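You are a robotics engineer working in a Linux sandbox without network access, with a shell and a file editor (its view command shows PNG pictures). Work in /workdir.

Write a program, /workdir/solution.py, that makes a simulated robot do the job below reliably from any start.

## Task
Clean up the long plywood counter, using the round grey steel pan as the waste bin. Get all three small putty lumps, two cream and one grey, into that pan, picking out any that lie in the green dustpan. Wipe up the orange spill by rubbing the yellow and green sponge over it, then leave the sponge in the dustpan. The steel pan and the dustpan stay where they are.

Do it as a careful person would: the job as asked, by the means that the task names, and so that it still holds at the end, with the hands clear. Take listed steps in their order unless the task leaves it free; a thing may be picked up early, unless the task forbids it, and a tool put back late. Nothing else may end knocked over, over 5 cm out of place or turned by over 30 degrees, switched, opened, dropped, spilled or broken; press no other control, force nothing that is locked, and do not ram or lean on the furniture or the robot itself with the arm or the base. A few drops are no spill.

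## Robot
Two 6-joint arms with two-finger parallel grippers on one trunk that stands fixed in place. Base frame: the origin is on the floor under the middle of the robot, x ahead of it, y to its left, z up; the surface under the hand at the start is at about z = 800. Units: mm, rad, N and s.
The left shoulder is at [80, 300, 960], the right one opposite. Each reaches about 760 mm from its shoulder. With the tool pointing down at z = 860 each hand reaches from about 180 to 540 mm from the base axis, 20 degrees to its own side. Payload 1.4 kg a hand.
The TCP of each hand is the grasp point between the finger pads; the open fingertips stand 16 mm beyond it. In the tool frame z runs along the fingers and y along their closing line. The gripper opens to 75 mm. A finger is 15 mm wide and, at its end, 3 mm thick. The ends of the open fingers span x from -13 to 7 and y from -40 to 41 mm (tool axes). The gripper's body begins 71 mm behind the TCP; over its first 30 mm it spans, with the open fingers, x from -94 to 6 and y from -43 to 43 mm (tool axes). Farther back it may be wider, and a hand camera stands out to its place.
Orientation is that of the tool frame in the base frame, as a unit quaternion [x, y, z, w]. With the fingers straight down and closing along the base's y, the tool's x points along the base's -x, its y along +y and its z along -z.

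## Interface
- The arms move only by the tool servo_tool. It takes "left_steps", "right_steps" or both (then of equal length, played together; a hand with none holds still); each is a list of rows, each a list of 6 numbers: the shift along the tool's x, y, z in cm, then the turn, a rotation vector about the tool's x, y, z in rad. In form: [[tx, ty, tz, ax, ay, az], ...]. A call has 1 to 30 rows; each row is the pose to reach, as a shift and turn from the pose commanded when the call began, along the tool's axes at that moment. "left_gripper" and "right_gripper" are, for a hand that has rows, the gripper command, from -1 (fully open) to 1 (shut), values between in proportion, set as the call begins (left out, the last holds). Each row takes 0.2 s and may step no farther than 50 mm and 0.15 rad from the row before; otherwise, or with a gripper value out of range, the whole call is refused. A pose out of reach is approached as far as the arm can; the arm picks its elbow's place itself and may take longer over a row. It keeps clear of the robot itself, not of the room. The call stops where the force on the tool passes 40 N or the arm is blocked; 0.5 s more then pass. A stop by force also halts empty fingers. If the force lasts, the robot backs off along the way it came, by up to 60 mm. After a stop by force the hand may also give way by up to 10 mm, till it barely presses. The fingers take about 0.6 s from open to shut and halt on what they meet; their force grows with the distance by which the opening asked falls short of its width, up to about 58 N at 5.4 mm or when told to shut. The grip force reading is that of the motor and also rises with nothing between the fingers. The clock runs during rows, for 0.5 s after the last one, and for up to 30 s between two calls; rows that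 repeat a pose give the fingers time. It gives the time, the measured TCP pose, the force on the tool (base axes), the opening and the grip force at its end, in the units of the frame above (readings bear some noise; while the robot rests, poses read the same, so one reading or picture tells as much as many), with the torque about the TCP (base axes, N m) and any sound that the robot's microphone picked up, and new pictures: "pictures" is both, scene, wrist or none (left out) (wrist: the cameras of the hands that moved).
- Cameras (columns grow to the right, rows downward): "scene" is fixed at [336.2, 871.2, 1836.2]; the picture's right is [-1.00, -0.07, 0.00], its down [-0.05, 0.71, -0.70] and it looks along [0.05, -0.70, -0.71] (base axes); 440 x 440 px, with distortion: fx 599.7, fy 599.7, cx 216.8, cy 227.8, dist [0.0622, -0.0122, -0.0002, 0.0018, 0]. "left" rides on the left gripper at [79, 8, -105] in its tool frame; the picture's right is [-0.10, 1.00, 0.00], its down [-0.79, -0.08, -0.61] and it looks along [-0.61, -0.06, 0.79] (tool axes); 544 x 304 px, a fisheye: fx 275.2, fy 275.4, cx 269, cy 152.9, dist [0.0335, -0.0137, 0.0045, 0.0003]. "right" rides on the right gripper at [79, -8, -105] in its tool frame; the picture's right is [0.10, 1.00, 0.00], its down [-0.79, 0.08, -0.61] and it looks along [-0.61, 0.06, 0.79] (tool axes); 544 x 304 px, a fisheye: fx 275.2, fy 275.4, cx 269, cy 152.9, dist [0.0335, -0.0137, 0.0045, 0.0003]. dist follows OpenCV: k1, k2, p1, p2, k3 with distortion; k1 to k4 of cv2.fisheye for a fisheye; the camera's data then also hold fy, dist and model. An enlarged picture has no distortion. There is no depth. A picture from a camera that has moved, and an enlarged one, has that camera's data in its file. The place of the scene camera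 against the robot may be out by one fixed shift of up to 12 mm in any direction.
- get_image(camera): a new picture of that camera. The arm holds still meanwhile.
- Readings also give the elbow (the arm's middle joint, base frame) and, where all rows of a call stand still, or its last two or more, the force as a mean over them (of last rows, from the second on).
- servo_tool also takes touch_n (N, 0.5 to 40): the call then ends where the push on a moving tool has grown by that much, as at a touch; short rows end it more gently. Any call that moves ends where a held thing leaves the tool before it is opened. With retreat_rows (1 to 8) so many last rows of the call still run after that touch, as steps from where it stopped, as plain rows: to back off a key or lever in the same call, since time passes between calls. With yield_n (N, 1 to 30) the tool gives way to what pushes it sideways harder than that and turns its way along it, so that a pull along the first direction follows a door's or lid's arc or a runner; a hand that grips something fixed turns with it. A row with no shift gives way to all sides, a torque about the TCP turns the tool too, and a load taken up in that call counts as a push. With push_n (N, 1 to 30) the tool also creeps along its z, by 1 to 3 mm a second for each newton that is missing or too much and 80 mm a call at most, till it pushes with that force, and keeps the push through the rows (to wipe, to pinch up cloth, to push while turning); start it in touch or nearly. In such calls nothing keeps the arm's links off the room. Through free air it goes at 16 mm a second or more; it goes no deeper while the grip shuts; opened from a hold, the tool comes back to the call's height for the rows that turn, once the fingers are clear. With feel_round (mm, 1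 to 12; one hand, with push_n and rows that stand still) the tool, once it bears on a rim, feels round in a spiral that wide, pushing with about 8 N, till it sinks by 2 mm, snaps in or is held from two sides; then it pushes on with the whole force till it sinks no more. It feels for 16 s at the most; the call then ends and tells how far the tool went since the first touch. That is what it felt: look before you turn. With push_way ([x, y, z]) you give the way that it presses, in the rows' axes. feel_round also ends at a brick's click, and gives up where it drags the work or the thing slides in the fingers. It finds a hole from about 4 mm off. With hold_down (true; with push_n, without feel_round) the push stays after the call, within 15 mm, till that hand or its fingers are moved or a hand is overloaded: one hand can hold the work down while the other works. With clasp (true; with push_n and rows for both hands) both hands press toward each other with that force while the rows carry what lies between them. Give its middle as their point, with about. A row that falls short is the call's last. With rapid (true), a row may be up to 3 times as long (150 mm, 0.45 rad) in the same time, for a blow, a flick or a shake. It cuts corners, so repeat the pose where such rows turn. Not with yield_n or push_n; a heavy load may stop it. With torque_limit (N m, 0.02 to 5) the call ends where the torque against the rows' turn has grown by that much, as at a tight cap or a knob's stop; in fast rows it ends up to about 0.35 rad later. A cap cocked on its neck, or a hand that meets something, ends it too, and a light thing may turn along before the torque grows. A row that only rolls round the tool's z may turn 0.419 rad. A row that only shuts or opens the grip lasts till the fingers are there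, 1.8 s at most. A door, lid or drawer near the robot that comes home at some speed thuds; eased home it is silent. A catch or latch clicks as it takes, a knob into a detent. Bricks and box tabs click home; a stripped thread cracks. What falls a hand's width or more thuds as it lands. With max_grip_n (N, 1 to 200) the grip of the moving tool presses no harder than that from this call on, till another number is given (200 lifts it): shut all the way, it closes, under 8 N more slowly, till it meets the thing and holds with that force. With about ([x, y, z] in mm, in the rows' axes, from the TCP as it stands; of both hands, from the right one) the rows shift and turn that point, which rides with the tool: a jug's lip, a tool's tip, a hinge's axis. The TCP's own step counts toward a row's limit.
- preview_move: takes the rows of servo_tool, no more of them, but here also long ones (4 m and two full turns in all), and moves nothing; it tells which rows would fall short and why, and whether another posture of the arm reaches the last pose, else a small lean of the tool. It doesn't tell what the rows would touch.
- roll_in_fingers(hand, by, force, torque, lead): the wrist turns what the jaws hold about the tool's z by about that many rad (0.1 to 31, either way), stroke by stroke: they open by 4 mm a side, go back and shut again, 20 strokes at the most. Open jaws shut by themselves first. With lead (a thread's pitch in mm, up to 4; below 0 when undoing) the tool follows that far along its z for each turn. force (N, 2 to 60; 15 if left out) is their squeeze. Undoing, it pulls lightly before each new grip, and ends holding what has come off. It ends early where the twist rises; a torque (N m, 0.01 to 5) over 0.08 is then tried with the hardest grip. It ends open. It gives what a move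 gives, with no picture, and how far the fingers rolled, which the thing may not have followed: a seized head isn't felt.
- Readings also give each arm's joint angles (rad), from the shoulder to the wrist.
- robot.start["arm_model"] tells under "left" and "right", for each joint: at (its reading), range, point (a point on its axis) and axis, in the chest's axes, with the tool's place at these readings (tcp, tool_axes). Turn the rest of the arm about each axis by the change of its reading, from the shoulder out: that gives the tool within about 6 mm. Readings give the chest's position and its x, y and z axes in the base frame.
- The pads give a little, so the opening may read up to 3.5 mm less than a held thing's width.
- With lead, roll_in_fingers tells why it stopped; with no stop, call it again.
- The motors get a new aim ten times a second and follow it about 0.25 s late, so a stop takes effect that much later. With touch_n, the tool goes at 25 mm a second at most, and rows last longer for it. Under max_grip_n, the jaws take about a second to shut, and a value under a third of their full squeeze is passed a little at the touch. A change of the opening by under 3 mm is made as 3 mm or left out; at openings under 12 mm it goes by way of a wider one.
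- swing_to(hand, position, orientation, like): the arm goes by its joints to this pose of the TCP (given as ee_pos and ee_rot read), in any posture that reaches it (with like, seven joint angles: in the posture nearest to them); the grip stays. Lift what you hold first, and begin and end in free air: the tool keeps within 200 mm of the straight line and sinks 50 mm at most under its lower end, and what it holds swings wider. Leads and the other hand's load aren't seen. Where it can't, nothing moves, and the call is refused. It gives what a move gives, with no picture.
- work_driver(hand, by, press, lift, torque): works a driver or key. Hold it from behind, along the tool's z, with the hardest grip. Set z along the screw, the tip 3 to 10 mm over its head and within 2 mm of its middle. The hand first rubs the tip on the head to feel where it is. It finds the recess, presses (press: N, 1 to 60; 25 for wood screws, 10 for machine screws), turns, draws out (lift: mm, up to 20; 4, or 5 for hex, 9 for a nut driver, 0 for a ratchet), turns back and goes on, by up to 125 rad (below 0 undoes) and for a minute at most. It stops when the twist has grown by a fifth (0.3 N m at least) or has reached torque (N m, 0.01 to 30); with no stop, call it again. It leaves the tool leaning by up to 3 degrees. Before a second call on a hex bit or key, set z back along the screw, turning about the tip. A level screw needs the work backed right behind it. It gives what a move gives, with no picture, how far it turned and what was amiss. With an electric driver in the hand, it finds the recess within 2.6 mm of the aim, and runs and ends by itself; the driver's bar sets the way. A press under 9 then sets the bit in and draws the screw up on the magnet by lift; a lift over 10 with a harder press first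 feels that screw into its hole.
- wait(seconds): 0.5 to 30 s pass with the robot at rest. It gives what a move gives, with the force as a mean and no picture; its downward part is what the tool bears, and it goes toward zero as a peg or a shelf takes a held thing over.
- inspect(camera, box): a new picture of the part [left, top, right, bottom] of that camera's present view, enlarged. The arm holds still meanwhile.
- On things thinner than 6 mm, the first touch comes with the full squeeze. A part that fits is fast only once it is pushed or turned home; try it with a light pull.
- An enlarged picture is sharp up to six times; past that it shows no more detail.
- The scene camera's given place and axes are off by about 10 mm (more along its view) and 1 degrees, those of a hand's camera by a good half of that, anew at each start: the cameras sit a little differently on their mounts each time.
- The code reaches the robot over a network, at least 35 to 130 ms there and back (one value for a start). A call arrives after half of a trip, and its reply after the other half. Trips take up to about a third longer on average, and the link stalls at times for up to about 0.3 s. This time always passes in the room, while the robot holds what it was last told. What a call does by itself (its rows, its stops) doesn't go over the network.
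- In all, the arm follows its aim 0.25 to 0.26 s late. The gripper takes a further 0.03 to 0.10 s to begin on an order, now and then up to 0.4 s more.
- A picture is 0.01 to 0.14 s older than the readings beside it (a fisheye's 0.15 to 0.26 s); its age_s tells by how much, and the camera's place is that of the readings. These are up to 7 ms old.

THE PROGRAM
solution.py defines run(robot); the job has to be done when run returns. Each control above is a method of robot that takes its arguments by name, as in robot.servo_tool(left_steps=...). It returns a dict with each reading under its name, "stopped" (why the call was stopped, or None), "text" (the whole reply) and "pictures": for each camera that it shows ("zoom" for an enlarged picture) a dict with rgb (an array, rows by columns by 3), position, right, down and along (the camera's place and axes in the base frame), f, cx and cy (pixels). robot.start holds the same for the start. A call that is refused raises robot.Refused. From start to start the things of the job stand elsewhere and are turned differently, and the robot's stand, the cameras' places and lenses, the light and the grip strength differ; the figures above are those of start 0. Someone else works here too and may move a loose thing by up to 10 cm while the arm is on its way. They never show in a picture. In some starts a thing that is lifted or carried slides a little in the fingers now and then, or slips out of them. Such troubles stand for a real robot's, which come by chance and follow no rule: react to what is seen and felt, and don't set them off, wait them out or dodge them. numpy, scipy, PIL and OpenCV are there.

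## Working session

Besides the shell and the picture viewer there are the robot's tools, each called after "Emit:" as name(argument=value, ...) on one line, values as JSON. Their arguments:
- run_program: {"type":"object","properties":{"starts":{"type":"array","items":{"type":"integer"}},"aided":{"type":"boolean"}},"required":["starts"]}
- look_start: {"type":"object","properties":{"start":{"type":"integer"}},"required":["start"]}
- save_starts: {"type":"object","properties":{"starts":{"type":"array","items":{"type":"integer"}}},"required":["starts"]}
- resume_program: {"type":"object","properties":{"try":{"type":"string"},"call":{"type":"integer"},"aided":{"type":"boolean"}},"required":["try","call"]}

Start 0 reads:
t: 0.0
left_ee_pos: [397.0, 300.3, 886.0]
left_ee_rot: [0.001, 1.0, -0.004, 0.0]
left_contact_force: [-0.2, -0.7, -0.9]
left_moment: [-0.02, 0.0, -0.01]
left_finger_gap: 75.0
left_gripper_force: 0.1
left_joint angles: [-0.003, 0.466, 0.0, 1.625, 1.051, 1.564, -0.005]
left_elbow: [199.1, 300.0, 1195.9]
right_ee_pos: [393.9, -299.7, 884.8]
right_ee_rot: [-0.005, 1.0, -0.003, -0.006]
right_contact_force: [-0.1, -0.1, 0.2]
right_moment: [-0.01, 0.0, 0.0]
right_finger_gap: 75.0
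right_gripper_force: 0.0
right_joint angles: [0.005, 0.468, 0.0, 1.63, 1.058, 1.578, -0.005]
right_elbow: [199.1, -299.0, 1196.0]
chest position: [0.2, -0.0, 959.9]
chest axes: [[1.0, 0.0, 0.0], [0.0, 1.0, 0.0], [0.0, 0.0, 1.0]]
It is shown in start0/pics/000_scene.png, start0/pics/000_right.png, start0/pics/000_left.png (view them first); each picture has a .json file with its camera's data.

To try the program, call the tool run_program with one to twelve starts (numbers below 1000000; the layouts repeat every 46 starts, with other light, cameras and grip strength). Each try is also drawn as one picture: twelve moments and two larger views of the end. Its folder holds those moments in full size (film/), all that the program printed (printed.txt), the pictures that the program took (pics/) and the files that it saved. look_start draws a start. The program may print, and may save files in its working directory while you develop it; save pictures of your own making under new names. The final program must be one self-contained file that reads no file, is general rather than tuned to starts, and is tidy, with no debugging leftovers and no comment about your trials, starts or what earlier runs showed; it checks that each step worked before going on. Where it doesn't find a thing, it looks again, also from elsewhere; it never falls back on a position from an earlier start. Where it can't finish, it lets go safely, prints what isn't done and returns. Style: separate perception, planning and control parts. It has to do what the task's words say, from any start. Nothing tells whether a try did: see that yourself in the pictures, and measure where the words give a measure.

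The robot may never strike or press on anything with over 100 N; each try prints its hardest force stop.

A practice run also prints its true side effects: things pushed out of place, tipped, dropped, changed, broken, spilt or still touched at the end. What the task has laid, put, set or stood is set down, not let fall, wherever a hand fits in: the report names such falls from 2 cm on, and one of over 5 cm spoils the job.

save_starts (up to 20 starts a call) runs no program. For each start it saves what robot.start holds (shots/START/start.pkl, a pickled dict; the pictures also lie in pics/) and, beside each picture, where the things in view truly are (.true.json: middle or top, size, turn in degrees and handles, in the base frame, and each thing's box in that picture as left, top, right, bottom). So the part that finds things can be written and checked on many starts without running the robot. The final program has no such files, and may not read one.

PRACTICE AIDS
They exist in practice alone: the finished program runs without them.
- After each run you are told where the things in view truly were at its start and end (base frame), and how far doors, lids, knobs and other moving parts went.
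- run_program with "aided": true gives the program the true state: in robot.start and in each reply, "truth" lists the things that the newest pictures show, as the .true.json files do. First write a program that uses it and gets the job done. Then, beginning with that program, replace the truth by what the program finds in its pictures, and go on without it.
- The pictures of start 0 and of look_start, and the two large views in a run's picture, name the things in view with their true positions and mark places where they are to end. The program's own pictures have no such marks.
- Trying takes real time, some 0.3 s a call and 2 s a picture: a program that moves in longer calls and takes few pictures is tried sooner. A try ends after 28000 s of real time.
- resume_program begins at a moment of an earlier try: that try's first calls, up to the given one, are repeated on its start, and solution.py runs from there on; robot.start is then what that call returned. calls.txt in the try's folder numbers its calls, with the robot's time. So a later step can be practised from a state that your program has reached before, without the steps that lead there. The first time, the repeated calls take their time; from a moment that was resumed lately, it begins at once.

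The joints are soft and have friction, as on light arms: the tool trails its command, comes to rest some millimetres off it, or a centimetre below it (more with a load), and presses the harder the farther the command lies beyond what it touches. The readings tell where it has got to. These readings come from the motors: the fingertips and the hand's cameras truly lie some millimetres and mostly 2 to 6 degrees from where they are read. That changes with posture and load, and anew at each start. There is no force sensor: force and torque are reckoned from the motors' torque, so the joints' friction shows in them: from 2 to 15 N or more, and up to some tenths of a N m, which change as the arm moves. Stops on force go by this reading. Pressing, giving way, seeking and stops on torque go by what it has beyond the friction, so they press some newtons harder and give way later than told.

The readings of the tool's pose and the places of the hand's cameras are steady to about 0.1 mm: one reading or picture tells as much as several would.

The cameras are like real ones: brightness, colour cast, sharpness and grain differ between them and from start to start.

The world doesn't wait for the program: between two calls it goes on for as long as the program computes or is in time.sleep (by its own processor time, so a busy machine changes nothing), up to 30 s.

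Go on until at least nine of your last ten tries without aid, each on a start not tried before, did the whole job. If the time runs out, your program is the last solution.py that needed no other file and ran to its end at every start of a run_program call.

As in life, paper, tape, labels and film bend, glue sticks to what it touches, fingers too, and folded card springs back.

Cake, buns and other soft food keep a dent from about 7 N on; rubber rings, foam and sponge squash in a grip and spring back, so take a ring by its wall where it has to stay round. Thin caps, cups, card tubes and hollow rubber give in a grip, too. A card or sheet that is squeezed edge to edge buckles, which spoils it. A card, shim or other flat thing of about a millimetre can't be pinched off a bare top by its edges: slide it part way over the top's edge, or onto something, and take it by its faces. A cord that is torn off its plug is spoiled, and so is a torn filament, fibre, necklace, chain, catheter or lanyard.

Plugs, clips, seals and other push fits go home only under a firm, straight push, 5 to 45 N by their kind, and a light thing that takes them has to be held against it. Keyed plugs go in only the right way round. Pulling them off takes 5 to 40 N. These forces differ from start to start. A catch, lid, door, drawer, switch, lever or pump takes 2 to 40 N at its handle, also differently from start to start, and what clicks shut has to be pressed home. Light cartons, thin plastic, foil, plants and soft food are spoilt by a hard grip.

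```bash
cd /workdir; ls -laR . | head -50; cat start0/pics/*.json; nproc; free -g; python3 -c "import cv2, scipy, numpy; print(cv2.__version__, scipy.__version__, numpy.__version__)"; python3 --version; pip list 2>/dev/null
```

```text
.:
total 16
drwxr-xr-x  4 agent agent 4096 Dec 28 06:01 .
drwxr-xr-x 22 root  root  4096 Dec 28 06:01 ..
drwxr-xr-x  2 agent agent 4096 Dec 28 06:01 pics
drwxr-xr-x  3 agent agent 4096 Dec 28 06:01 start0

./pics:
total 8
drwxr-xr-x 2 agent agent 4096 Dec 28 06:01 .
drwxr-xr-x 4 agent agent 4096 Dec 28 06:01 ..

./start0:
total 12
drwxr-xr-x 3 agent agent 4096 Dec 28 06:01 .
drwxr-xr-x 4 agent agent 4096 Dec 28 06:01 ..
drwxr-xr-x 2 agent agent 4096 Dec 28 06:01 pics

./start0/pics:
total 748
drwxr-xr-x 2 agent agent   4096 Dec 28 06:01 .
drwxr-xr-x 3 agent agent   4096 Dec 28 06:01 ..
-rw-r--r-- 1 agent agent    272 Jan  1  1970 000_left.json
-rw-r--r-- 1 agent agent 224023 Jan  1  1970 000_left.png
-rw-r--r-- 1 agent agent    270 Jan  1  1970 000_right.json
-rw-r--r-- 1 agent agent 230968 Jan  1  1970 000_right.png
-rw-r--r-- 1 agent agent    276 Jan  1  1970 000_scene.json
-rw-r--r-- 1 agent agent 284502 Jan  1  1970 000_scene.png
{"position": [317.9, 308.2, 990.0], "right": [0.0994, 0.9951, -0.0077], "down": [0.7871, -0.074, 0.6125], "along": [0.6088, -0.0669, -0.7905], "f": 275.2, "cx": 269.0, "cy": 152.9, "fy": 275.4, "dist": [0.0335, -0.0137, 0.0045, 0.0003], "model": "fisheye", "age_s": 0.174}{"position": [317.5, -307.9, 990.6], "right": [-0.1069, 0.9942, -0.0064], "down": [0.794, 0.0893, 0.6013], "along": [0.5985, 0.0593, -0.799], "f": 275.2, "cx": 269.0, "cy": 152.9, "fy": 275.4, "dist": [0.0335, -0.0137, 0.0045, 0.0003], "model": "fisheye", "age_s": 0.17}{"position": [336.2, 871.2, 1836.2], "right": [-0.9973, -0.0737, 0.0], "down":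 [-0.0523, 0.7075, -0.7048], "along": [0.0519, -0.7028, -0.7095], "f": 599.7, "cx": 216.8, "cy": 227.8, "fy": 599.7, "dist": [0.0622, -0.0122, -0.0002, 0.0018, 0], "model": "radial", "age_s": 0.127}2
               total        used        free      shared  buff/cache   available
Mem:               3           0           3           0           0           3
Swap:              0           0           0
4.12.0 1.16.1 2.3.5
Python 3.13.15
```

View /workdir/start0/pics/000_scene.png

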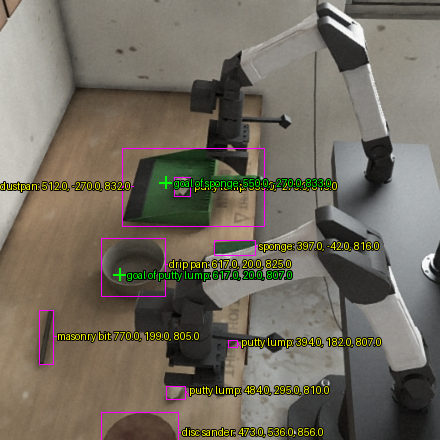

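View /workdir/start0/pics/000_right.png

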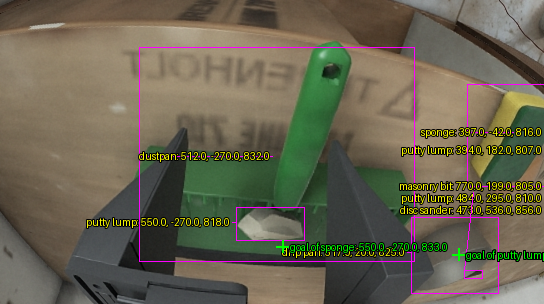

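View /workdir/start0/pics/000_left.png

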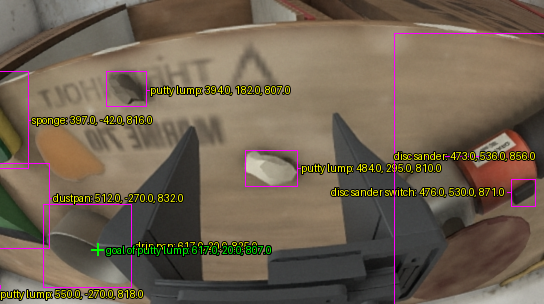

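Emit:
save_starts(starts=[0,1,2,3,4,5,6,7,8,9,10,11,12,13,14,15,16,17,18,19])

```text
shots/0: start.pkl, pics/000_scene.true.json, pics/000_right.true.json, pics/000_left.true.json
shots/1: start.pkl, pics/000_scene.true.json, pics/000_right.true.json, pics/000_left.true.json
shots/2: start.pkl, pics/000_scene.true.json, pics/000_right.true.json, pics/000_left.true.json
shots/3: start.pkl, pics/000_scene.true.json, pics/000_right.true.json, pics/000_left.true.json
shots/4: start.pkl, pics/000_scene.true.json, pics/000_right.true.json, pics/000_left.true.json
shots/5: start.pkl, pics/000_scene.true.json, pics/000_right.true.json, pics/000_left.true.json
shots/6: start.pkl, pics/000_scene.true.json, pics/000_right.true.json, pics/000_left.true.json
shots/7: start.pkl, pics/000_scene.true.json, pics/000_right.true.json, pics/000_left.true.json
shots/8: start.pkl, pics/000_scene.true.json, pics/000_right.true.json, pics/000_left.true.json
shots/9: start.pkl, pics/000_scene.true.json, pics/000_right.true.json, pics/000_left.true.json
shots/10: start.pkl, pics/000_scene.true.json, pics/000_right.true.json, pics/000_left.true.json
shots/11: start.pkl, pics/000_scene.true.json, pics/000_right.true.json, pics/000_left.true.json
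shots/12: start.pkl, pics/000_scene.true.json, pics/000_right.true.json, pics/000_left.true.json
shots/13: start.pkl, pics/000_scene.true.json, pics/000_right.true.json, pics/000_left.true.json
shots/14: start.pkl, pics/000_scene.true.json, pics/000_right.true.json, pics/000_left.true.json
shots/15: start.pkl, pics/000_scene.true.json, pics/000_right.true.json, pics/000_left.true.json
shots/16: start.pkl, pics/000_scene.true.json, pics/000_right.true.json, pics/000_left.true.json
shots/17: start.pkl, pics/000_scene.true.json, pics/000_right.true.json, pics/000_left.true.json
shots/18: start.pkl, pics/000_scene.true.json, pics/000_right.true.json, pics/000_left.true.json
shots/19: start.pkl, pics/000_scene.true.json, pics/000_right.true.json, pics/000_left.true.json
```

```bash
cd /workdir; ls -R shots/0; cat shots/0/pics/000_scene.true.json; echo; python3 -c "
import pickle, numpy as np
d=pickle.load(open('shots/0/start.pkl','rb'))
for k,v in d.items():
    if k=='pictures':
        for c,p in v.items(): print(c,{a:(b.shape if hasattr(b,'shape') and a=='rgb' else b) for a,b in p.items()})
    else: print(repr(k),':',v)
"
```

```text
shots/0:
pics
start.pkl

shots/0/pics:
000_left.json
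000_left.png
000_left.true.json
000_right.json
000_right.png
000_right.true.json
000_scene.json
000_scene.png
000_scene.true.json
{"time_s": 0.0, "things": [{"name": "putty lump", "centre": [550.0, -270.0, 818.0], "size": [70.0, 38.0, 28.0], "yaw": -90.0, "tilt": 0, "foot_top_z": [804.0, 832.0], "box": [174, 177, 190, 196]}, {"name": "drip pan", "centre": [617.0, 20.0, 825.0], "size": [140.0, 136.0, 51.0], "yaw": 158.0, "tilt": 0, "foot_top_z": [800.0, 851.0], "box": [101, 238, 165, 296]}, {"name": "putty lump", "centre": [484.0, 295.0, 810.0], "size": [50.0, 28.0, 20.0], "yaw": 60.0, "tilt": 0, "foot_top_z": [800.0, 820.0], "box": [166, 386, 185, 399]}, {"name": "putty lump", "centre": [394.0, 182.0, 807.0], "size": [36.0, 20.0, 14.0], "yaw": -145.0, "tilt": 0, "foot_top_z": [800.0, 814.0], "box": [228, 340, 237, 347]}, {"name": "sponge", "centre": [397.0, -42.0, 816.0], "corners": [[446.0, -65.0, 803.0], [437.0, -6.0, 817.0], [348.0, -19.0, 829.0], [357.0, -78.0, 803.0]], "top_z": 832.0, "box": [214, 240, 255, 255]}, {"name": "dustpan", "centre": [512.0, -270.0, 832.0], "size": [343.0, 245.0, 64.0], "yaw": 0.0, "tilt": 0, "foot_top_z": [800.0, 864.0], "handles": [[393.0, -270.0, 849.0]], "box": [122, 148, 264, 226]}, {"name": "disc sander switch", "centre": [476.0, 530.0, 871.0], "moves": "slides", "axis": [0.53, -0.85, 0.0], "now": -0.0, "shut_open": [0.0, 12.0]}, {"name": "disc sander", "centre": [473.0, 536.0, 856.0], "size": [291.0, 122.0, 112.0], "yaw": -58.0, "tilt": 4, "foot_top_z": [796.0, 916.0], "box": [101, 412, 178, 457]}, {"name": "masonry bit", "centre": [770.0, 199.0, 805.0], "size": [130.0, 10.0, 10.0], "yaw": -82.0, "tilt": 15, "foot_top_z": [799.0, 811.0], "box": [39, 310, 53, 364]}]}
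'stopped' : None
'text' : t: 0.0
left_ee_pos: [397.0, 300.3, 886.0]
left_ee_rot: [0.001, 1.0, -0.004, 0.0]
left_contact_force: [-0.2, -0.7, -0.9]
left_moment: [-0.02, 0.0, -0.01]
left_finger_gap: 75.0
left_gripper_force: 0.1
left_joint angles: [-0.003, 0.466, 0.0, 1.625, 1.051, 1.564, -0.005]
left_elbow: [199.1, 300.0, 1195.9]
right_ee_pos: [393.9, -299.7, 884.8]
right_ee_rot: [-0.005, 1.0, -0.003, -0.006]
right_contact_force: [-0.1, -0.1, 0.2]
right_moment: [-0.01, 0.0, 0.0]
right_finger_gap: 75.0
right_gripper_force: 0.0
right_joint angles: [0.005, 0.468, 0.0, 1.63, 1.058, 1.578, -0.005]
right_elbow: [199.1, -299.0, 1196.0]
chest position: [0.2, -0.0, 959.9]
chest axes: [[1.0, 0.0, 0.0], [0.0, 1.0, 0.0], [0.0, 0.0, 1.0]]
't' : 0.0
'left_ee_pos' : [397.0, 300.3, 886.0]
'left_ee_rot' : [0.001, 1.0, -0.004, 0.0]
'left_contact_force' : [-0.2, -0.7, -0.9]
'left_moment' : [-0.02, 0.0, -0.01]
'left_finger_gap' : 75.0
'left_gripper_force' : 0.1
'left_joint angles' : [-0.003, 0.466, 0.0, 1.625, 1.051, 1.564, -0.005]
'left_elbow' : [199.1, 300.0, 1195.9]
'right_ee_pos' : [393.9, -299.7, 884.8]
'right_ee_rot' : [-0.005, 1.0, -0.003, -0.006]
'right_contact_force' : [-0.1, -0.1, 0.2]
'right_moment' : [-0.01, 0.0, 0.0]
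'right_finger_gap' : 75.0
'right_gripper_force' : 0.0
'right_joint angles' : [0.005, 0.468, 0.0, 1.63, 1.058, 1.578, -0.005]
'right_elbow' : [199.1, -299.0, 1196.0]
'chest position' : [0.2, -0.0, 959.9]
'chest axes' : [[1.0, 0.0, 0.0], [0.0, 1.0, 0.0], [0.0, 0.0, 1.0]]
scene {'position': array([ 336.2,  871.2, 1836.2]), 'right': array([-0.9973, -0.0737,  0.    ]), 'down': array([-0.0523,  0.7075, -0.7048]), 'along': array([ 0.0519, -0.7028, -0.7095]), 'f': 599.7, 'cx': 216.8, 'cy': 227.8, 'fy': 599.7, 'dist': array([ 0.0622, -0.0122, -0.0002,  0.0018,  0.    ]), 'model': 'radial', 'age_s': 0.127, 'rgb': (440, 440, 3)}
right {'position': array([ 317.5, -307.9,  990.6]), 'right': array([-0.1069,  0.9942, -0.0064]), 'down': array([0.794 , 0.0893, 0.6013]), 'along': array([ 0.5985,  0.0593, -0.799 ]), 'f': 275.2, 'cx': 269.0, 'cy': 152.9, 'fy': 275.4, 'dist': array([ 0.0335, -0.0137,  0.0045,  0.0003]), 'model': 'fisheye', 'age_s': 0.17, 'rgb': (304, 544, 3)}
left {'position': array([317.9, 308.2, 990. ]), 'right': array([ 0.0994,  0.9951, -0.0077]), 'down': array([ 0.7871, -0.074 ,  0.6125]), 'along': array([ 0.6088, -0.0669, -0.7905]), 'f': 275.2, 'cx': 269.0, 'cy': 152.9, 'fy': 275.4, 'dist': array([ 0.0335, -0.0137,  0.0045,  0.0003]), 'model': 'fisheye', 'age_s': 0.174, 'rgb': (304, 544, 3)}
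'arm_model' : {'left': {'at': [-0.00367, 0.46565, 0.0, 1.62508, 1.05086, 1.56399, -0.00524], 'range': [[-2.58309, 3.01942], [-1.53589, 2.05949], [0.0, 0.0], [0.03491, 3.05433], [-1.53589, 1.53589], [0.03491, 3.10669], [-2.05949, 2.05949]], 'point': [[60.0, 300.0, -40.9], [80.0, 300.0, 0.0], [80.0, 300.0, 0.0], [198.5, 300.5, 235.9], [441.0, 301.4, 166.3], [480.5, 301.5, 92.3], [441.0, 301.2, 57.0]], 'axis': [[0.0, 0.0, -1.0], [-0.0037, 1.0, 0.0], [0.0, 0.0, 0.0], [-0.0037, 1.0, 0.0], [-0.0037, 1.0, 0.0], [1.0, 0.0037, 0.0], [0.0, 0.0069, 1.0]], 'slides': [False, False, False, False, False, False, False], 'tcp': [397.0, 300.3, -74.0], 'tool_axes': [[-1.0, 0.0016, 0.0], [0.0016, 1.0, -0.0069], [0.0, -0.0069, -1.0]]}, 'right': {'at': [0.00489, 0.46722, 0.0, 1.62979, 1.05732, 1.57795, -0.00471], 'range': [[-2.58309, 3.01942], [-1.53589, 2.05949], [0.0, 0.0], [0.03491, 3.05433], [-1.53589, 1.53589], [0.03491, 3.10669], [-2.05949, 2.05949]], 'point': [[60.0, -300.0, -40.9], [80.0, -299.9, 0.0], [80.0, -299.9, 0.0], [198.9, -299.3, 235.7], [440.9, -298.1, 164.6], [479.5, -297.9, 90.1], [439.5, -298.4, 55.3]], 'axis': [[0.0, 0.0, 1.0], [-0.005, 1.0, 0.0], [0.0, 0.0, 0.0], [-0.005, 1.0, 0.0], [-0.005, 1.0, 0.0], [-0.9999, -0.005, 0.0125], [-0.0125, -0.0072, -0.9999]], 'slides': [False, False, False, False, False, False, False], 'tcp': [393.9, -299.7, -75.1], 'tool_axes': [[-0.9999, -0.0097, 0.0125], [-0.0098, 0.9999, -0.0071], [-0.0125, -0.0072, -0.9999]]}}
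```

Emit:
save_starts(starts=[20,21,22,23,24,25,26,27,28,29,30,31,32,33,34,35,36,37,38,39])

```text
shots/20: start.pkl, pics/000_scene.true.json, pics/000_right.true.json, pics/000_left.true.json
shots/21: start.pkl, pics/000_scene.true.json, pics/000_right.true.json, pics/000_left.true.json
shots/22: start.pkl, pics/000_scene.true.json, pics/000_right.true.json, pics/000_left.true.json
shots/23: start.pkl, pics/000_scene.true.json, pics/000_right.true.json, pics/000_left.true.json
shots/24: start.pkl, pics/000_scene.true.json, pics/000_right.true.json, pics/000_left.true.json
shots/25: start.pkl, pics/000_scene.true.json, pics/000_right.true.json, pics/000_left.true.json
shots/26: start.pkl, pics/000_scene.true.json, pics/000_right.true.json, pics/000_left.true.json
shots/27: start.pkl, pics/000_scene.true.json, pics/000_right.true.json, pics/000_left.true.json
shots/28: start.pkl, pics/000_scene.true.json, pics/000_right.true.json, pics/000_left.true.json
shots/29: start.pkl, pics/000_scene.true.json, pics/000_right.true.json, pics/000_left.true.json
shots/30: start.pkl, pics/000_scene.true.json, pics/000_right.true.json, pics/000_left.true.json
shots/31: start.pkl, pics/000_scene.true.json, pics/000_right.true.json, pics/000_left.true.json
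shots/32: start.pkl, pics/000_scene.true.json, pics/000_right.true.json, pics/000_left.true.json
shots/33: start.pkl, pics/000_scene.true.json, pics/000_right.true.json, pics/000_left.true.json
shots/34: start.pkl, pics/000_scene.true.json, pics/000_right.true.json, pics/000_left.true.json
shots/35: start.pkl, pics/000_scene.true.json, pics/000_right.true.json, pics/000_left.true.json
shots/36: start.pkl, pics/000_scene.true.json, pics/000_right.true.json, pics/000_left.true.json
shots/37: start.pkl, pics/000_scene.true.json, pics/000_right.true.json, pics/000_left.true.json
shots/38: start.pkl, pics/000_scene.true.json, pics/000_right.true.json, pics/000_left.true.json
shots/39: start.pkl, pics/000_scene.true.json, pics/000_right.true.json, pics/000_left.true.json
```

Emit:
save_starts(starts=[40,41,42,43,44,45,46,47,48,49,50,51,52,53,54,55,56,57,58,59])

```text
shots/40: start.pkl, pics/000_scene.true.json, pics/000_right.true.json, pics/000_left.true.json
shots/41: start.pkl, pics/000_scene.true.json, pics/000_right.true.json, pics/000_left.true.json
shots/42: start.pkl, pics/000_scene.true.json, pics/000_right.true.json, pics/000_left.true.json
shots/43: start.pkl, pics/000_scene.true.json, pics/000_right.true.json, pics/000_left.true.json
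shots/44: start.pkl, pics/000_scene.true.json, pics/000_right.true.json, pics/000_left.true.json
shots/45: start.pkl, pics/000_scene.true.json, pics/000_right.true.json, pics/000_left.true.json
shots/46: start.pkl, pics/000_scene.true.json, pics/000_right.true.json, pics/000_left.true.json
shots/47: start.pkl, pics/000_scene.true.json, pics/000_right.true.json, pics/000_left.true.json
shots/48: start.pkl, pics/000_scene.true.json, pics/000_right.true.json, pics/000_left.true.json
shots/49: start.pkl, pics/000_scene.true.json, pics/000_right.true.json, pics/000_left.true.json
shots/50: start.pkl, pics/000_scene.true.json, pics/000_right.true.json, pics/000_left.true.json
shots/51: start.pkl, pics/000_scene.true.json, pics/000_right.true.json, pics/000_left.true.json
shots/52: start.pkl, pics/000_scene.true.json, pics/000_right.true.json, pics/000_left.true.json
shots/53: start.pkl, pics/000_scene.true.json, pics/000_right.true.json, pics/000_left.true.json
shots/54: start.pkl, pics/000_scene.true.json, pics/000_right.true.json, pics/000_left.true.json
shots/55: start.pkl, pics/000_scene.true.json, pics/000_right.true.json, pics/000_left.true.json
shots/56: start.pkl, pics/000_scene.true.json, pics/000_right.true.json, pics/000_left.true.json
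shots/57: start.pkl, pics/000_scene.true.json, pics/000_right.true.json, pics/000_left.true.json
shots/58: start.pkl, pics/000_scene.true.json, pics/000_right.true.json, pics/000_left.true.json
shots/59: start.pkl, pics/000_scene.true.json, pics/000_right.true.json, pics/000_left.true.json
```

```bash
cd /workdir; mkdir -p dev view; cat > dev/sheet.py <<'E'
import pickle, numpy as np, cv2, sys
def load(s): return pickle.load(open(f'/workdir/shots/{s}/start.pkl','rb'))
if __name__=='__main__':
    a=int(sys.argv[1]); 
    ims=[]
    for s in range(a,a+12):
        im=load(s)['pictures']['scene']['rgb'].copy()
        cv2.putText(im,str(s),(5,25),0,0.9,(255,255,0),2)
        ims.append(im)
    g=np.vstack([np.hstack(ims[i*4:i*4+4]) for i in range(3)])
    cv2.imwrite(f'view/sheet{a}.png',g[...,::-1])
E
for a in 0 12 24 36; do python3 dev/sheet.py $a; done
```

```text
(no output)
```

View /workdir/view/sheet0.png

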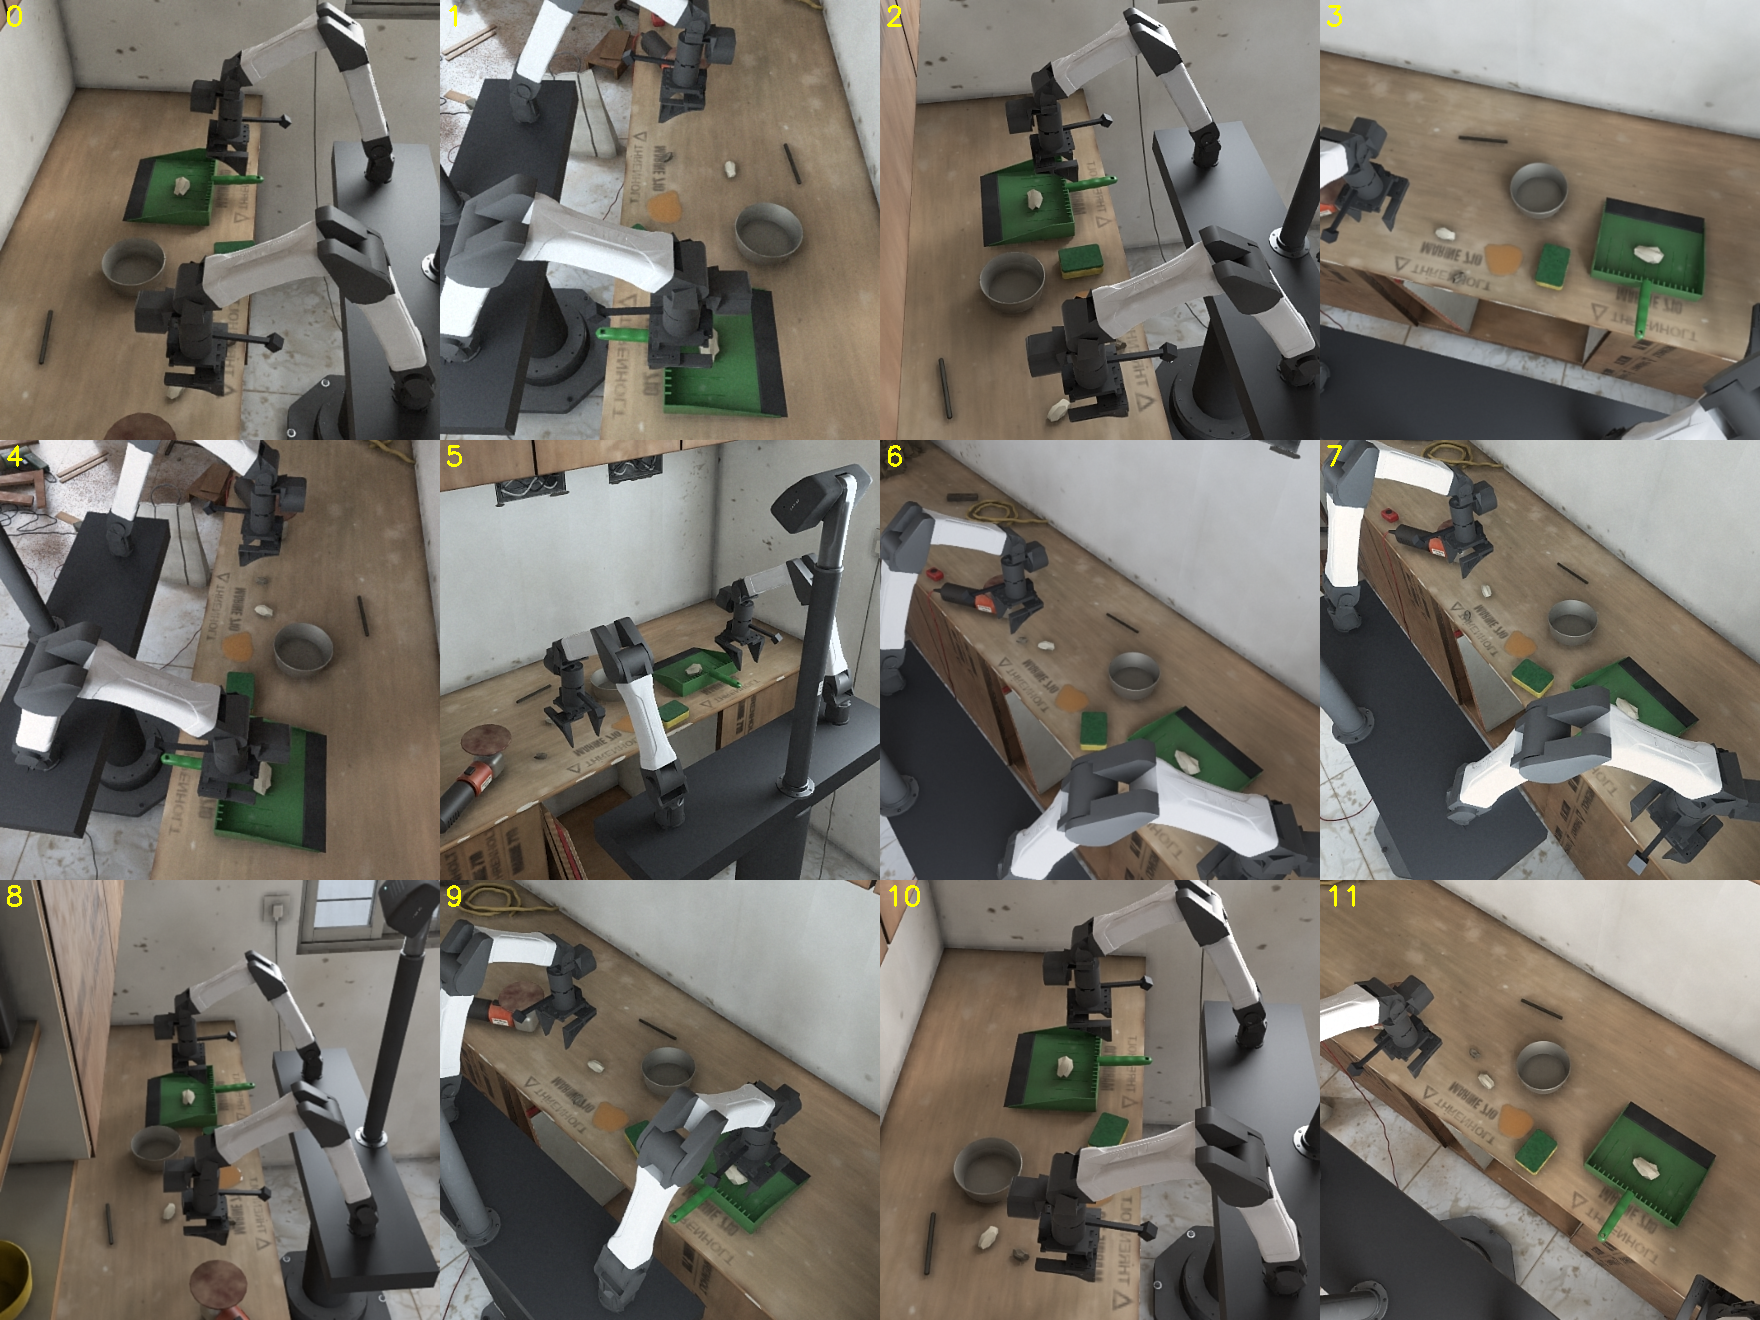

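View /workdir/view/sheet12.png

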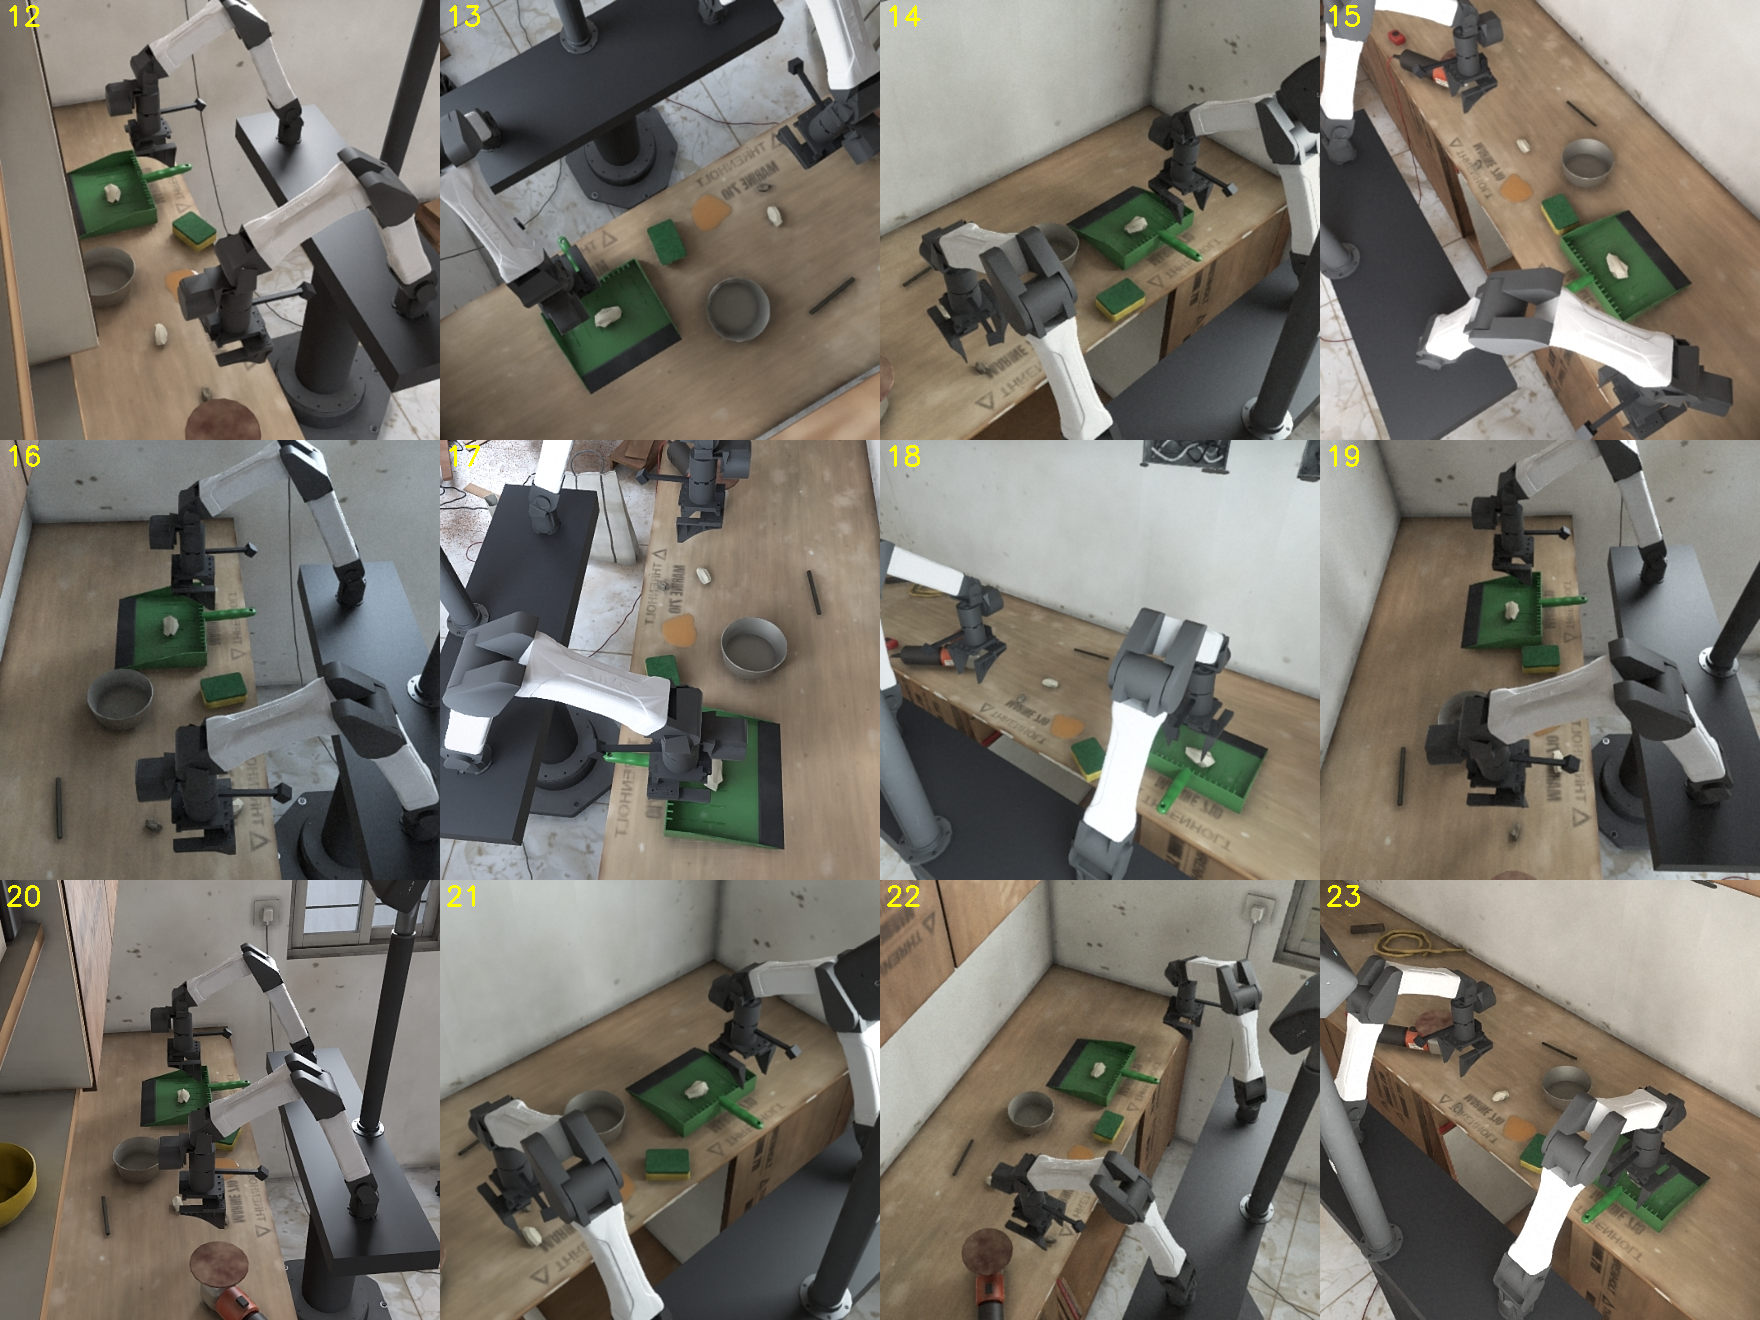

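```bash
cd /workdir; cat > dev/truth.py <<'E'
import json, numpy as np, pickle
def truth(s):
    out={}
    for c in ['scene','left','right']:
        for t in json.load(open(f'/workdir/shots/{s}/pics/000_{c}.true.json'))['things']:
            key=t['name']
            if key=='putty lump': key+=str(int(round(max(t['size']))))
            out.setdefault(key,t)
    return out
if __name__=='__main__':
  for s in range(60):
    T=truth(s)
    d=pickle.load(open(f'/workdir/shots/{s}/start.pkl','rb'))
    l=f"{s:2d} L{[int(x) for x in d['left_ee_pos']]} R{[int(x) for x in d['right_ee_pos']]}"
    for k in sorted(T):
        t=T[k]
        if 'switch' in k: continue
        c=t['centre']
        l+=f" {k.replace('putty ','').replace('disc ','').replace('masonry ','').replace('drip ','').replace('dustpan','dust')}({c[0]:.0f},{c[1]:.0f}"+(f",{t['yaw']:.0f}" if 'yaw' in t and 'drip' not in k else '')+")"
    print(l.replace(', ',','))
E
python3 dev/truth.py
```

```text
 0 L[397,300,886] R[393,-299,884] sander(473,536,-58) pan(617,20) dust(512,-270,0) bit(770,199,-82) lump36(394,182,-145) lump50(484,295,60) lump70(550,-270,-90) sponge(397,-42)
 1 L[397,301,885] R[397,-298,884] sander(423,536,-58) pan(631,-29) dust(462,-270,0) bit(720,199,-82) lump36(413,212,48) lump50(568,174,95) lump70(500,-270,-90) sponge(363,-62)
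 2 L[398,301,884] R[399,-299,884] sander(423,536,-58) pan(571,-12) dust(462,-270,0) bit(720,199,-82) lump36(372,161,-37) lump50(508,283,36) lump70(500,-270,-90) sponge(416,-57)
 3 L[397,299,885] R[290,-571,887] sander(423,486,-58) pan(592,-34) dust(462,-320,0) bit(720,149,-82) lump36(341,97,-44) lump50(437,159,83) lump70(500,-320,-90) sponge(416,-110)
 4 L[394,303,888] R[395,-299,884] sander(423,536,-58) pan(566,49) dust(462,-270,0) bit(720,199,-82) lump36(450,283,166) lump50(466,177,161) lump70(500,-270,-90) sponge(431,-79)
 5 L[397,300,885] R[393,-303,884] sander(473,586,-58) pan(631,45) dust(512,-220,0) bit(770,249,-82) lump36(491,385,-123) lump50(608,277,-139) lump70(550,-220,-90) sponge(406,2)
 6 L[398,297,886] R[307,-555,886] sander(423,486,-58) pan(580,-52) dust(462,-320,0) bit(720,149,-82) lump36(431,282,-40) lump50(473,213,131) lump70(500,-320,-90) sponge(388,-115)
 7 L[393,298,888] R[303,-559,887] sander(423,486,-58) pan(566,-30) dust(462,-320,0) bit(720,149,-82) lump36(348,187,56) lump50(450,240,-106) lump70(500,-320,-90) sponge(368,-109)
 8 L[393,300,889] R[398,-303,884] sander(373,536,-58) pan(550,-38) dust(413,-268,-1) bit(670,199,-82) lump36(367,215,143) lump50(518,176,68) lump70(451,-269,-91) sponge(380,-66)
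 9 L[398,299,885] R[394,-303,884] sander(373,536,-58) pan(558,48) dust(411,-268,-1) bit(670,199,-82) lump36(340,157,-1) lump50(450,212,-75) lump70(449,-269,-91) sponge(364,-63)
10 L[396,296,885] R[399,-299,884] sander(423,586,-58) pan(628,93) dust(462,-220,0) bit(720,249,-82) lump36(540,265,-29) lump50(608,233,63) lump70(500,-220,-90) sponge(385,-23)
11 L[397,298,885] R[306,-555,886] sander(473,486,-58) pan(615,30) dust(512,-320,0) bit(770,149,-82) lump36(551,212,81) lump50(507,137,-99) lump70(550,-320,-90) sponge(428,-85)
12 L[396,301,886] R[397,-299,885] sander(473,536,-58) pan(628,8) dust(512,-270,0) bit(770,199,-82) lump36(499,333,79) lump50(547,177,80) lump70(550,-270,-90) sponge(396,-78)
13 L[398,302,887] R[398,-300,885] sander(473,536,-58) pan(682,-7) dust(512,-270,0) bit(770,199,-82) lump36(476,200,-126) lump50(547,185,172) lump70(550,-270,-90) sponge(473,-67)
14 L[397,299,885] R[397,-299,884] sander(423,586,-58) pan(567,6) dust(462,-220,0) bit(720,249,-82) lump36(409,305,7) lump50(580,286,13) lump70(500,-220,-90) sponge(350,-22)
15 L[397,301,885] R[291,-571,888] sander(423,486,-58) pan(611,-33) dust(462,-320,0) bit(720,149,-82) lump36(359,132,-163) lump50(505,128,-86) lump70(500,-320,-90) sponge(464,-126)
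16 L[398,302,887] R[397,-300,885] sander(423,536,-58) pan(609,-38) dust(462,-270,0) bit(720,199,-82) lump36(538,249,-36) lump50(387,224,33) lump70(500,-270,-90) sponge(385,-61)
17 L[393,297,891] R[393,-302,884] sander(423,536,-58) pan(572,8) dust(462,-270,0) bit(720,199,-82) lump36(361,182,149) lump50(457,224,-56) lump70(500,-270,-90) sponge(386,-77)
18 L[305,299,885] R[395,-300,884] sander(373,486,-58) pan(580,-77) dust(412,-320,0) bit(670,149,-82) lump36(374,180,-178) lump50(471,157,103) lump70(450,-320,-90) sponge(300,-115)
19 L[399,299,885] R[397,-299,884] sander(373,586,-58) pan(530,135) dust(412,-220,0) bit(670,249,-82) lump36(423,367,-106) lump50(335,223,91) lump70(450,-220,-90) sponge(370,-49)
20 L[393,297,887] R[398,-302,884] sander(373,536,-58) pan(584,27) dust(412,-268,-1) bit(670,199,-82) lump36(378,247,91) lump50(492,184,-84) lump70(450,-269,-91) sponge(341,-61)
21 L[398,299,885] R[398,-300,884] sander(423,586,-58) pan(580,29) dust(462,-220,0) bit(720,249,-82) lump36(498,277,170) lump50(426,306,-179) lump70(500,-220,-90) sponge(376,-12)
22 L[398,299,886] R[307,-556,887] sander(473,486,-58) pan(657,-62) dust(512,-320,0) bit(770,149,-82) lump36(420,278,-171) lump50(646,191,-15) lump70(550,-320,-90) socket box plug(230,-767,-180) sponge(426,-119)
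23 L[398,302,885] R[398,-299,884] sander(423,536,-58) pan(597,56) dust(462,-270,0) bit(720,199,-82) lump36(347,232,-165) lump50(457,180,166) lump70(500,-270,-90) sponge(382,-47)
24 L[393,297,892] R[396,-299,884] sander(423,536,-58) pan(599,21) dust(462,-270,0) bit(720,199,-82) lump36(526,187,63) lump50(575,255,73) lump70(500,-270,-90) sponge(430,-75)
25 L[398,303,884] R[396,-299,884] sander(473,586,-58) pan(671,30) dust(512,-220,0) bit(770,249,-82) lump36(469,365,-151) lump50(433,241,-58) lump70(550,-220,-90) sponge(395,-11)
26 L[305,301,885] R[398,-299,884] sander(373,486,-58) pan(585,-100) dust(412,-320,0) bit(670,149,-82) lump36(385,204,168) lump50(468,230,134) lump70(450,-320,-90) sponge(319,-120)
27 L[394,304,887] R[306,-557,887] sander(423,486,-58) pan(635,-52) dust(462,-320,0) bit(720,149,-82) lump36(399,251,-103) lump50(497,246,-13) lump70(500,-320,-90) sponge(420,-143)
28 L[397,300,885] R[398,-303,884] sander(373,536,-58) pan(516,-19) dust(413,-269,-1) bit(670,199,-82) lump36(427,176,72) lump50(486,285,-60) lump70(451,-269,-91) sponge(298,-67)
29 L[397,297,885] R[398,-299,884] sander(423,536,-58) pan(586,-21) dust(462,-270,0) bit(720,199,-82) lump36(504,233,39) lump50(437,237,-21) lump70(500,-270,-90) sponge(354,-86)
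30 L[397,298,886] R[398,-302,884] sander(373,536,-58) pan(618,-4) dust(412,-268,-1) bit(670,199,-82) lump36(345,243,108) lump50(439,275,97) lump70(450,-269,-91) sponge(352,-58)
31 L[398,298,886] R[398,-299,885] sander(473,536,-58) pan(667,60) dust(512,-270,0) bit(770,199,-82) lump36(408,209,-127) lump50(533,131,96) lump70(550,-270,-90) sponge(433,-66)
32 L[394,300,886] R[398,-300,885] sander(473,536,-58) pan(702,11) dust(512,-270,0) bit(770,199,-82) lump36(526,230,-48) lump50(648,200,39) lump70(550,-270,-90) sponge(511,-62)
33 L[395,302,886] R[397,-302,884] sander(373,586,-58) pan(530,77) dust(412,-220,0) bit(670,249,-82) lump36(295,322,18) lump50(412,191,106) lump70(450,-220,-90) sponge(324,-7)
34 L[396,300,885] R[396,-299,884] sander(473,586,-58) pan(699,3) dust(512,-220,0) bit(770,249,-82) lump36(475,364,-156) lump50(559,155,-148) lump70(550,-220,-90) sponge(530,-19)
35 L[399,303,885] R[398,-301,884] sander(423,536,-58) pan(609,-38) dust(462,-270,0) bit(720,199,-82) lump36(388,174,-3) lump50(485,271,-73) lump70(500,-270,-90) sponge(406,-55)
36 L[397,299,886] R[399,-302,885] sander(473,536,-58) pan(690,-4) dust(512,-270,0) bit(770,199,-82) lump36(445,164,-1) lump50(562,295,80) lump70(550,-270,-90) sponge(471,-78)
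37 L[398,297,885] R[293,-567,886] sander(423,486,-58) pan(617,-49) dust(462,-320,0) bit(720,149,-82) lump36(390,249,172) lump50(535,78,157) lump70(500,-320,-90) sponge(399,-131)
38 L[398,300,884] R[396,-299,884] sander(423,536,-58) pan(601,62) dust(462,-270,0) bit(720,199,-82) lump36(465,257,67) lump50(452,175,149) lump70(500,-270,-90) sponge(377,-59)
39 L[396,302,886] R[398,-300,885] sander(473,536,-58) pan(645,25) dust(512,-270,0) bit(770,199,-82) lump36(394,202,-112) lump50(549,301,-122) lump70(550,-270,-90) sponge(473,-49)
40 L[397,297,886] R[398,-303,885] sander(473,536,-58) pan(650,77) dust(512,-270,0) bit(770,199,-82) lump36(465,195,160) lump50(527,281,-130) lump70(550,-270,-90) sponge(412,-62)
41 L[397,297,884] R[292,-567,886] sander(423,486,-58) pan(655,-29) dust(462,-320,0) bit(720,149,-82) lump36(497,139,-105) lump50(344,161,-134) lump70(500,-320,-90) sponge(477,-134)
42 L[397,298,886] R[295,-565,888] sander(473,486,-58) pan(657,-50) dust(512,-320,0) bit(770,149,-82) lump36(516,180,173) lump50(408,140,-162) lump70(550,-320,-90) sponge(404,-122)
43 L[397,300,886] R[397,-303,885] sander(473,536,-58) pan(700,9) dust(512,-270,0) bit(770,199,-82) lump36(579,161,68) lump50(653,161,-60) lump70(550,-270,-90) sponge(457,-57)
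44 L[397,300,884] R[396,-300,884] sander(423,586,-58) pan(592,50) dust(462,-220,0) bit(720,249,-82) lump36(436,339,131) lump50(553,208,-80) lump70(500,-220,-90) sponge(380,-31)
45 L[397,297,885] R[396,-300,884] sander(423,536,-58) pan(568,-39) dust(462,-270,0) bit(720,199,-82) lump36(508,134,-169) lump50(459,282,129) lump70(500,-270,-90) sponge(365,-60)
46 L[396,302,885] R[393,-303,884] sander(473,536,-58) pan(617,20) dust(512,-270,0) bit(770,199,-82) lump36(394,182,-145) lump50(484,295,60) lump70(550,-270,-90) sponge(397,-42)
47 L[398,298,886] R[397,-300,884] sander(423,536,-58) pan(631,-29) dust(462,-270,0) bit(720,199,-82) lump36(413,212,48) lump50(568,174,95) lump70(500,-270,-90) sponge(363,-62)
48 L[398,299,885] R[399,-299,884] sander(423,536,-58) pan(571,-12) dust(462,-270,0) bit(720,199,-82) lump36(372,161,-37) lump50(508,283,36) lump70(500,-270,-90) sponge(416,-57)
49 L[397,301,885] R[290,-571,887] sander(423,486,-58) pan(592,-34) dust(462,-320,0) bit(720,149,-82) lump36(341,97,-44) lump50(437,159,83) lump70(500,-320,-90) sponge(416,-110)
50 L[394,299,887] R[396,-300,884] sander(423,536,-58) pan(566,49) dust(462,-270,0) bit(720,199,-82) lump36(450,283,166) lump50(466,177,161) lump70(500,-270,-90) sponge(431,-79)
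51 L[397,298,885] R[394,-303,884] sander(473,586,-58) pan(631,45) dust(512,-220,0) bit(770,249,-82) lump36(491,385,-123) lump50(608,277,-139) lump70(550,-220,-90) sponge(406,2)
52 L[398,300,885] R[306,-556,886] sander(423,486,-58) pan(580,-52) dust(462,-320,0) bit(720,149,-82) lump36(431,282,-40) lump50(473,213,131) lump70(500,-320,-90) sponge(388,-115)
53 L[393,299,888] R[303,-559,887] sander(423,486,-58) pan(566,-30) dust(462,-320,0) bit(720,149,-82) lump36(348,187,56) lump50(450,240,-106) lump70(500,-320,-90) sponge(368,-109)
54 L[394,297,890] R[398,-297,884] sander(373,536,-58) pan(550,-38) dust(412,-268,-2) bit(670,199,-82) lump36(367,215,143) lump50(518,176,68) lump70(450,-269,-92) sponge(380,-66)
55 L[397,299,885] R[394,-303,884] sander(373,536,-58) pan(558,48) dust(411,-268,-1) bit(670,199,-82) lump36(340,157,-1) lump50(450,212,-75) lump70(449,-269,-91) sponge(364,-63)
56 L[397,299,885] R[399,-299,884] sander(423,586,-58) pan(628,93) dust(462,-220,0) bit(720,249,-82) lump36(540,265,-29) lump50(608,233,63) lump70(500,-220,-90) sponge(385,-23)
57 L[396,299,884] R[306,-555,886] sander(473,486,-58) pan(615,30) dust(512,-320,0) bit(770,149,-82) lump36(551,212,81) lump50(507,137,-99) lump70(550,-320,-90) sponge(428,-85)
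58 L[397,298,885] R[397,-299,885] sander(473,536,-58) pan(628,8) dust(512,-270,0) bit(770,199,-82) lump36(499,333,79) lump50(547,177,80) lump70(550,-270,-90) sponge(396,-78)
59 L[398,301,886] R[398,-300,885] sander(473,536,-58) pan(682,-7) dust(512,-270,0) bit(770,199,-82) lump36(476,200,-126) lump50(547,185,172) lump70(550,-270,-90) sponge(473,-67)
```

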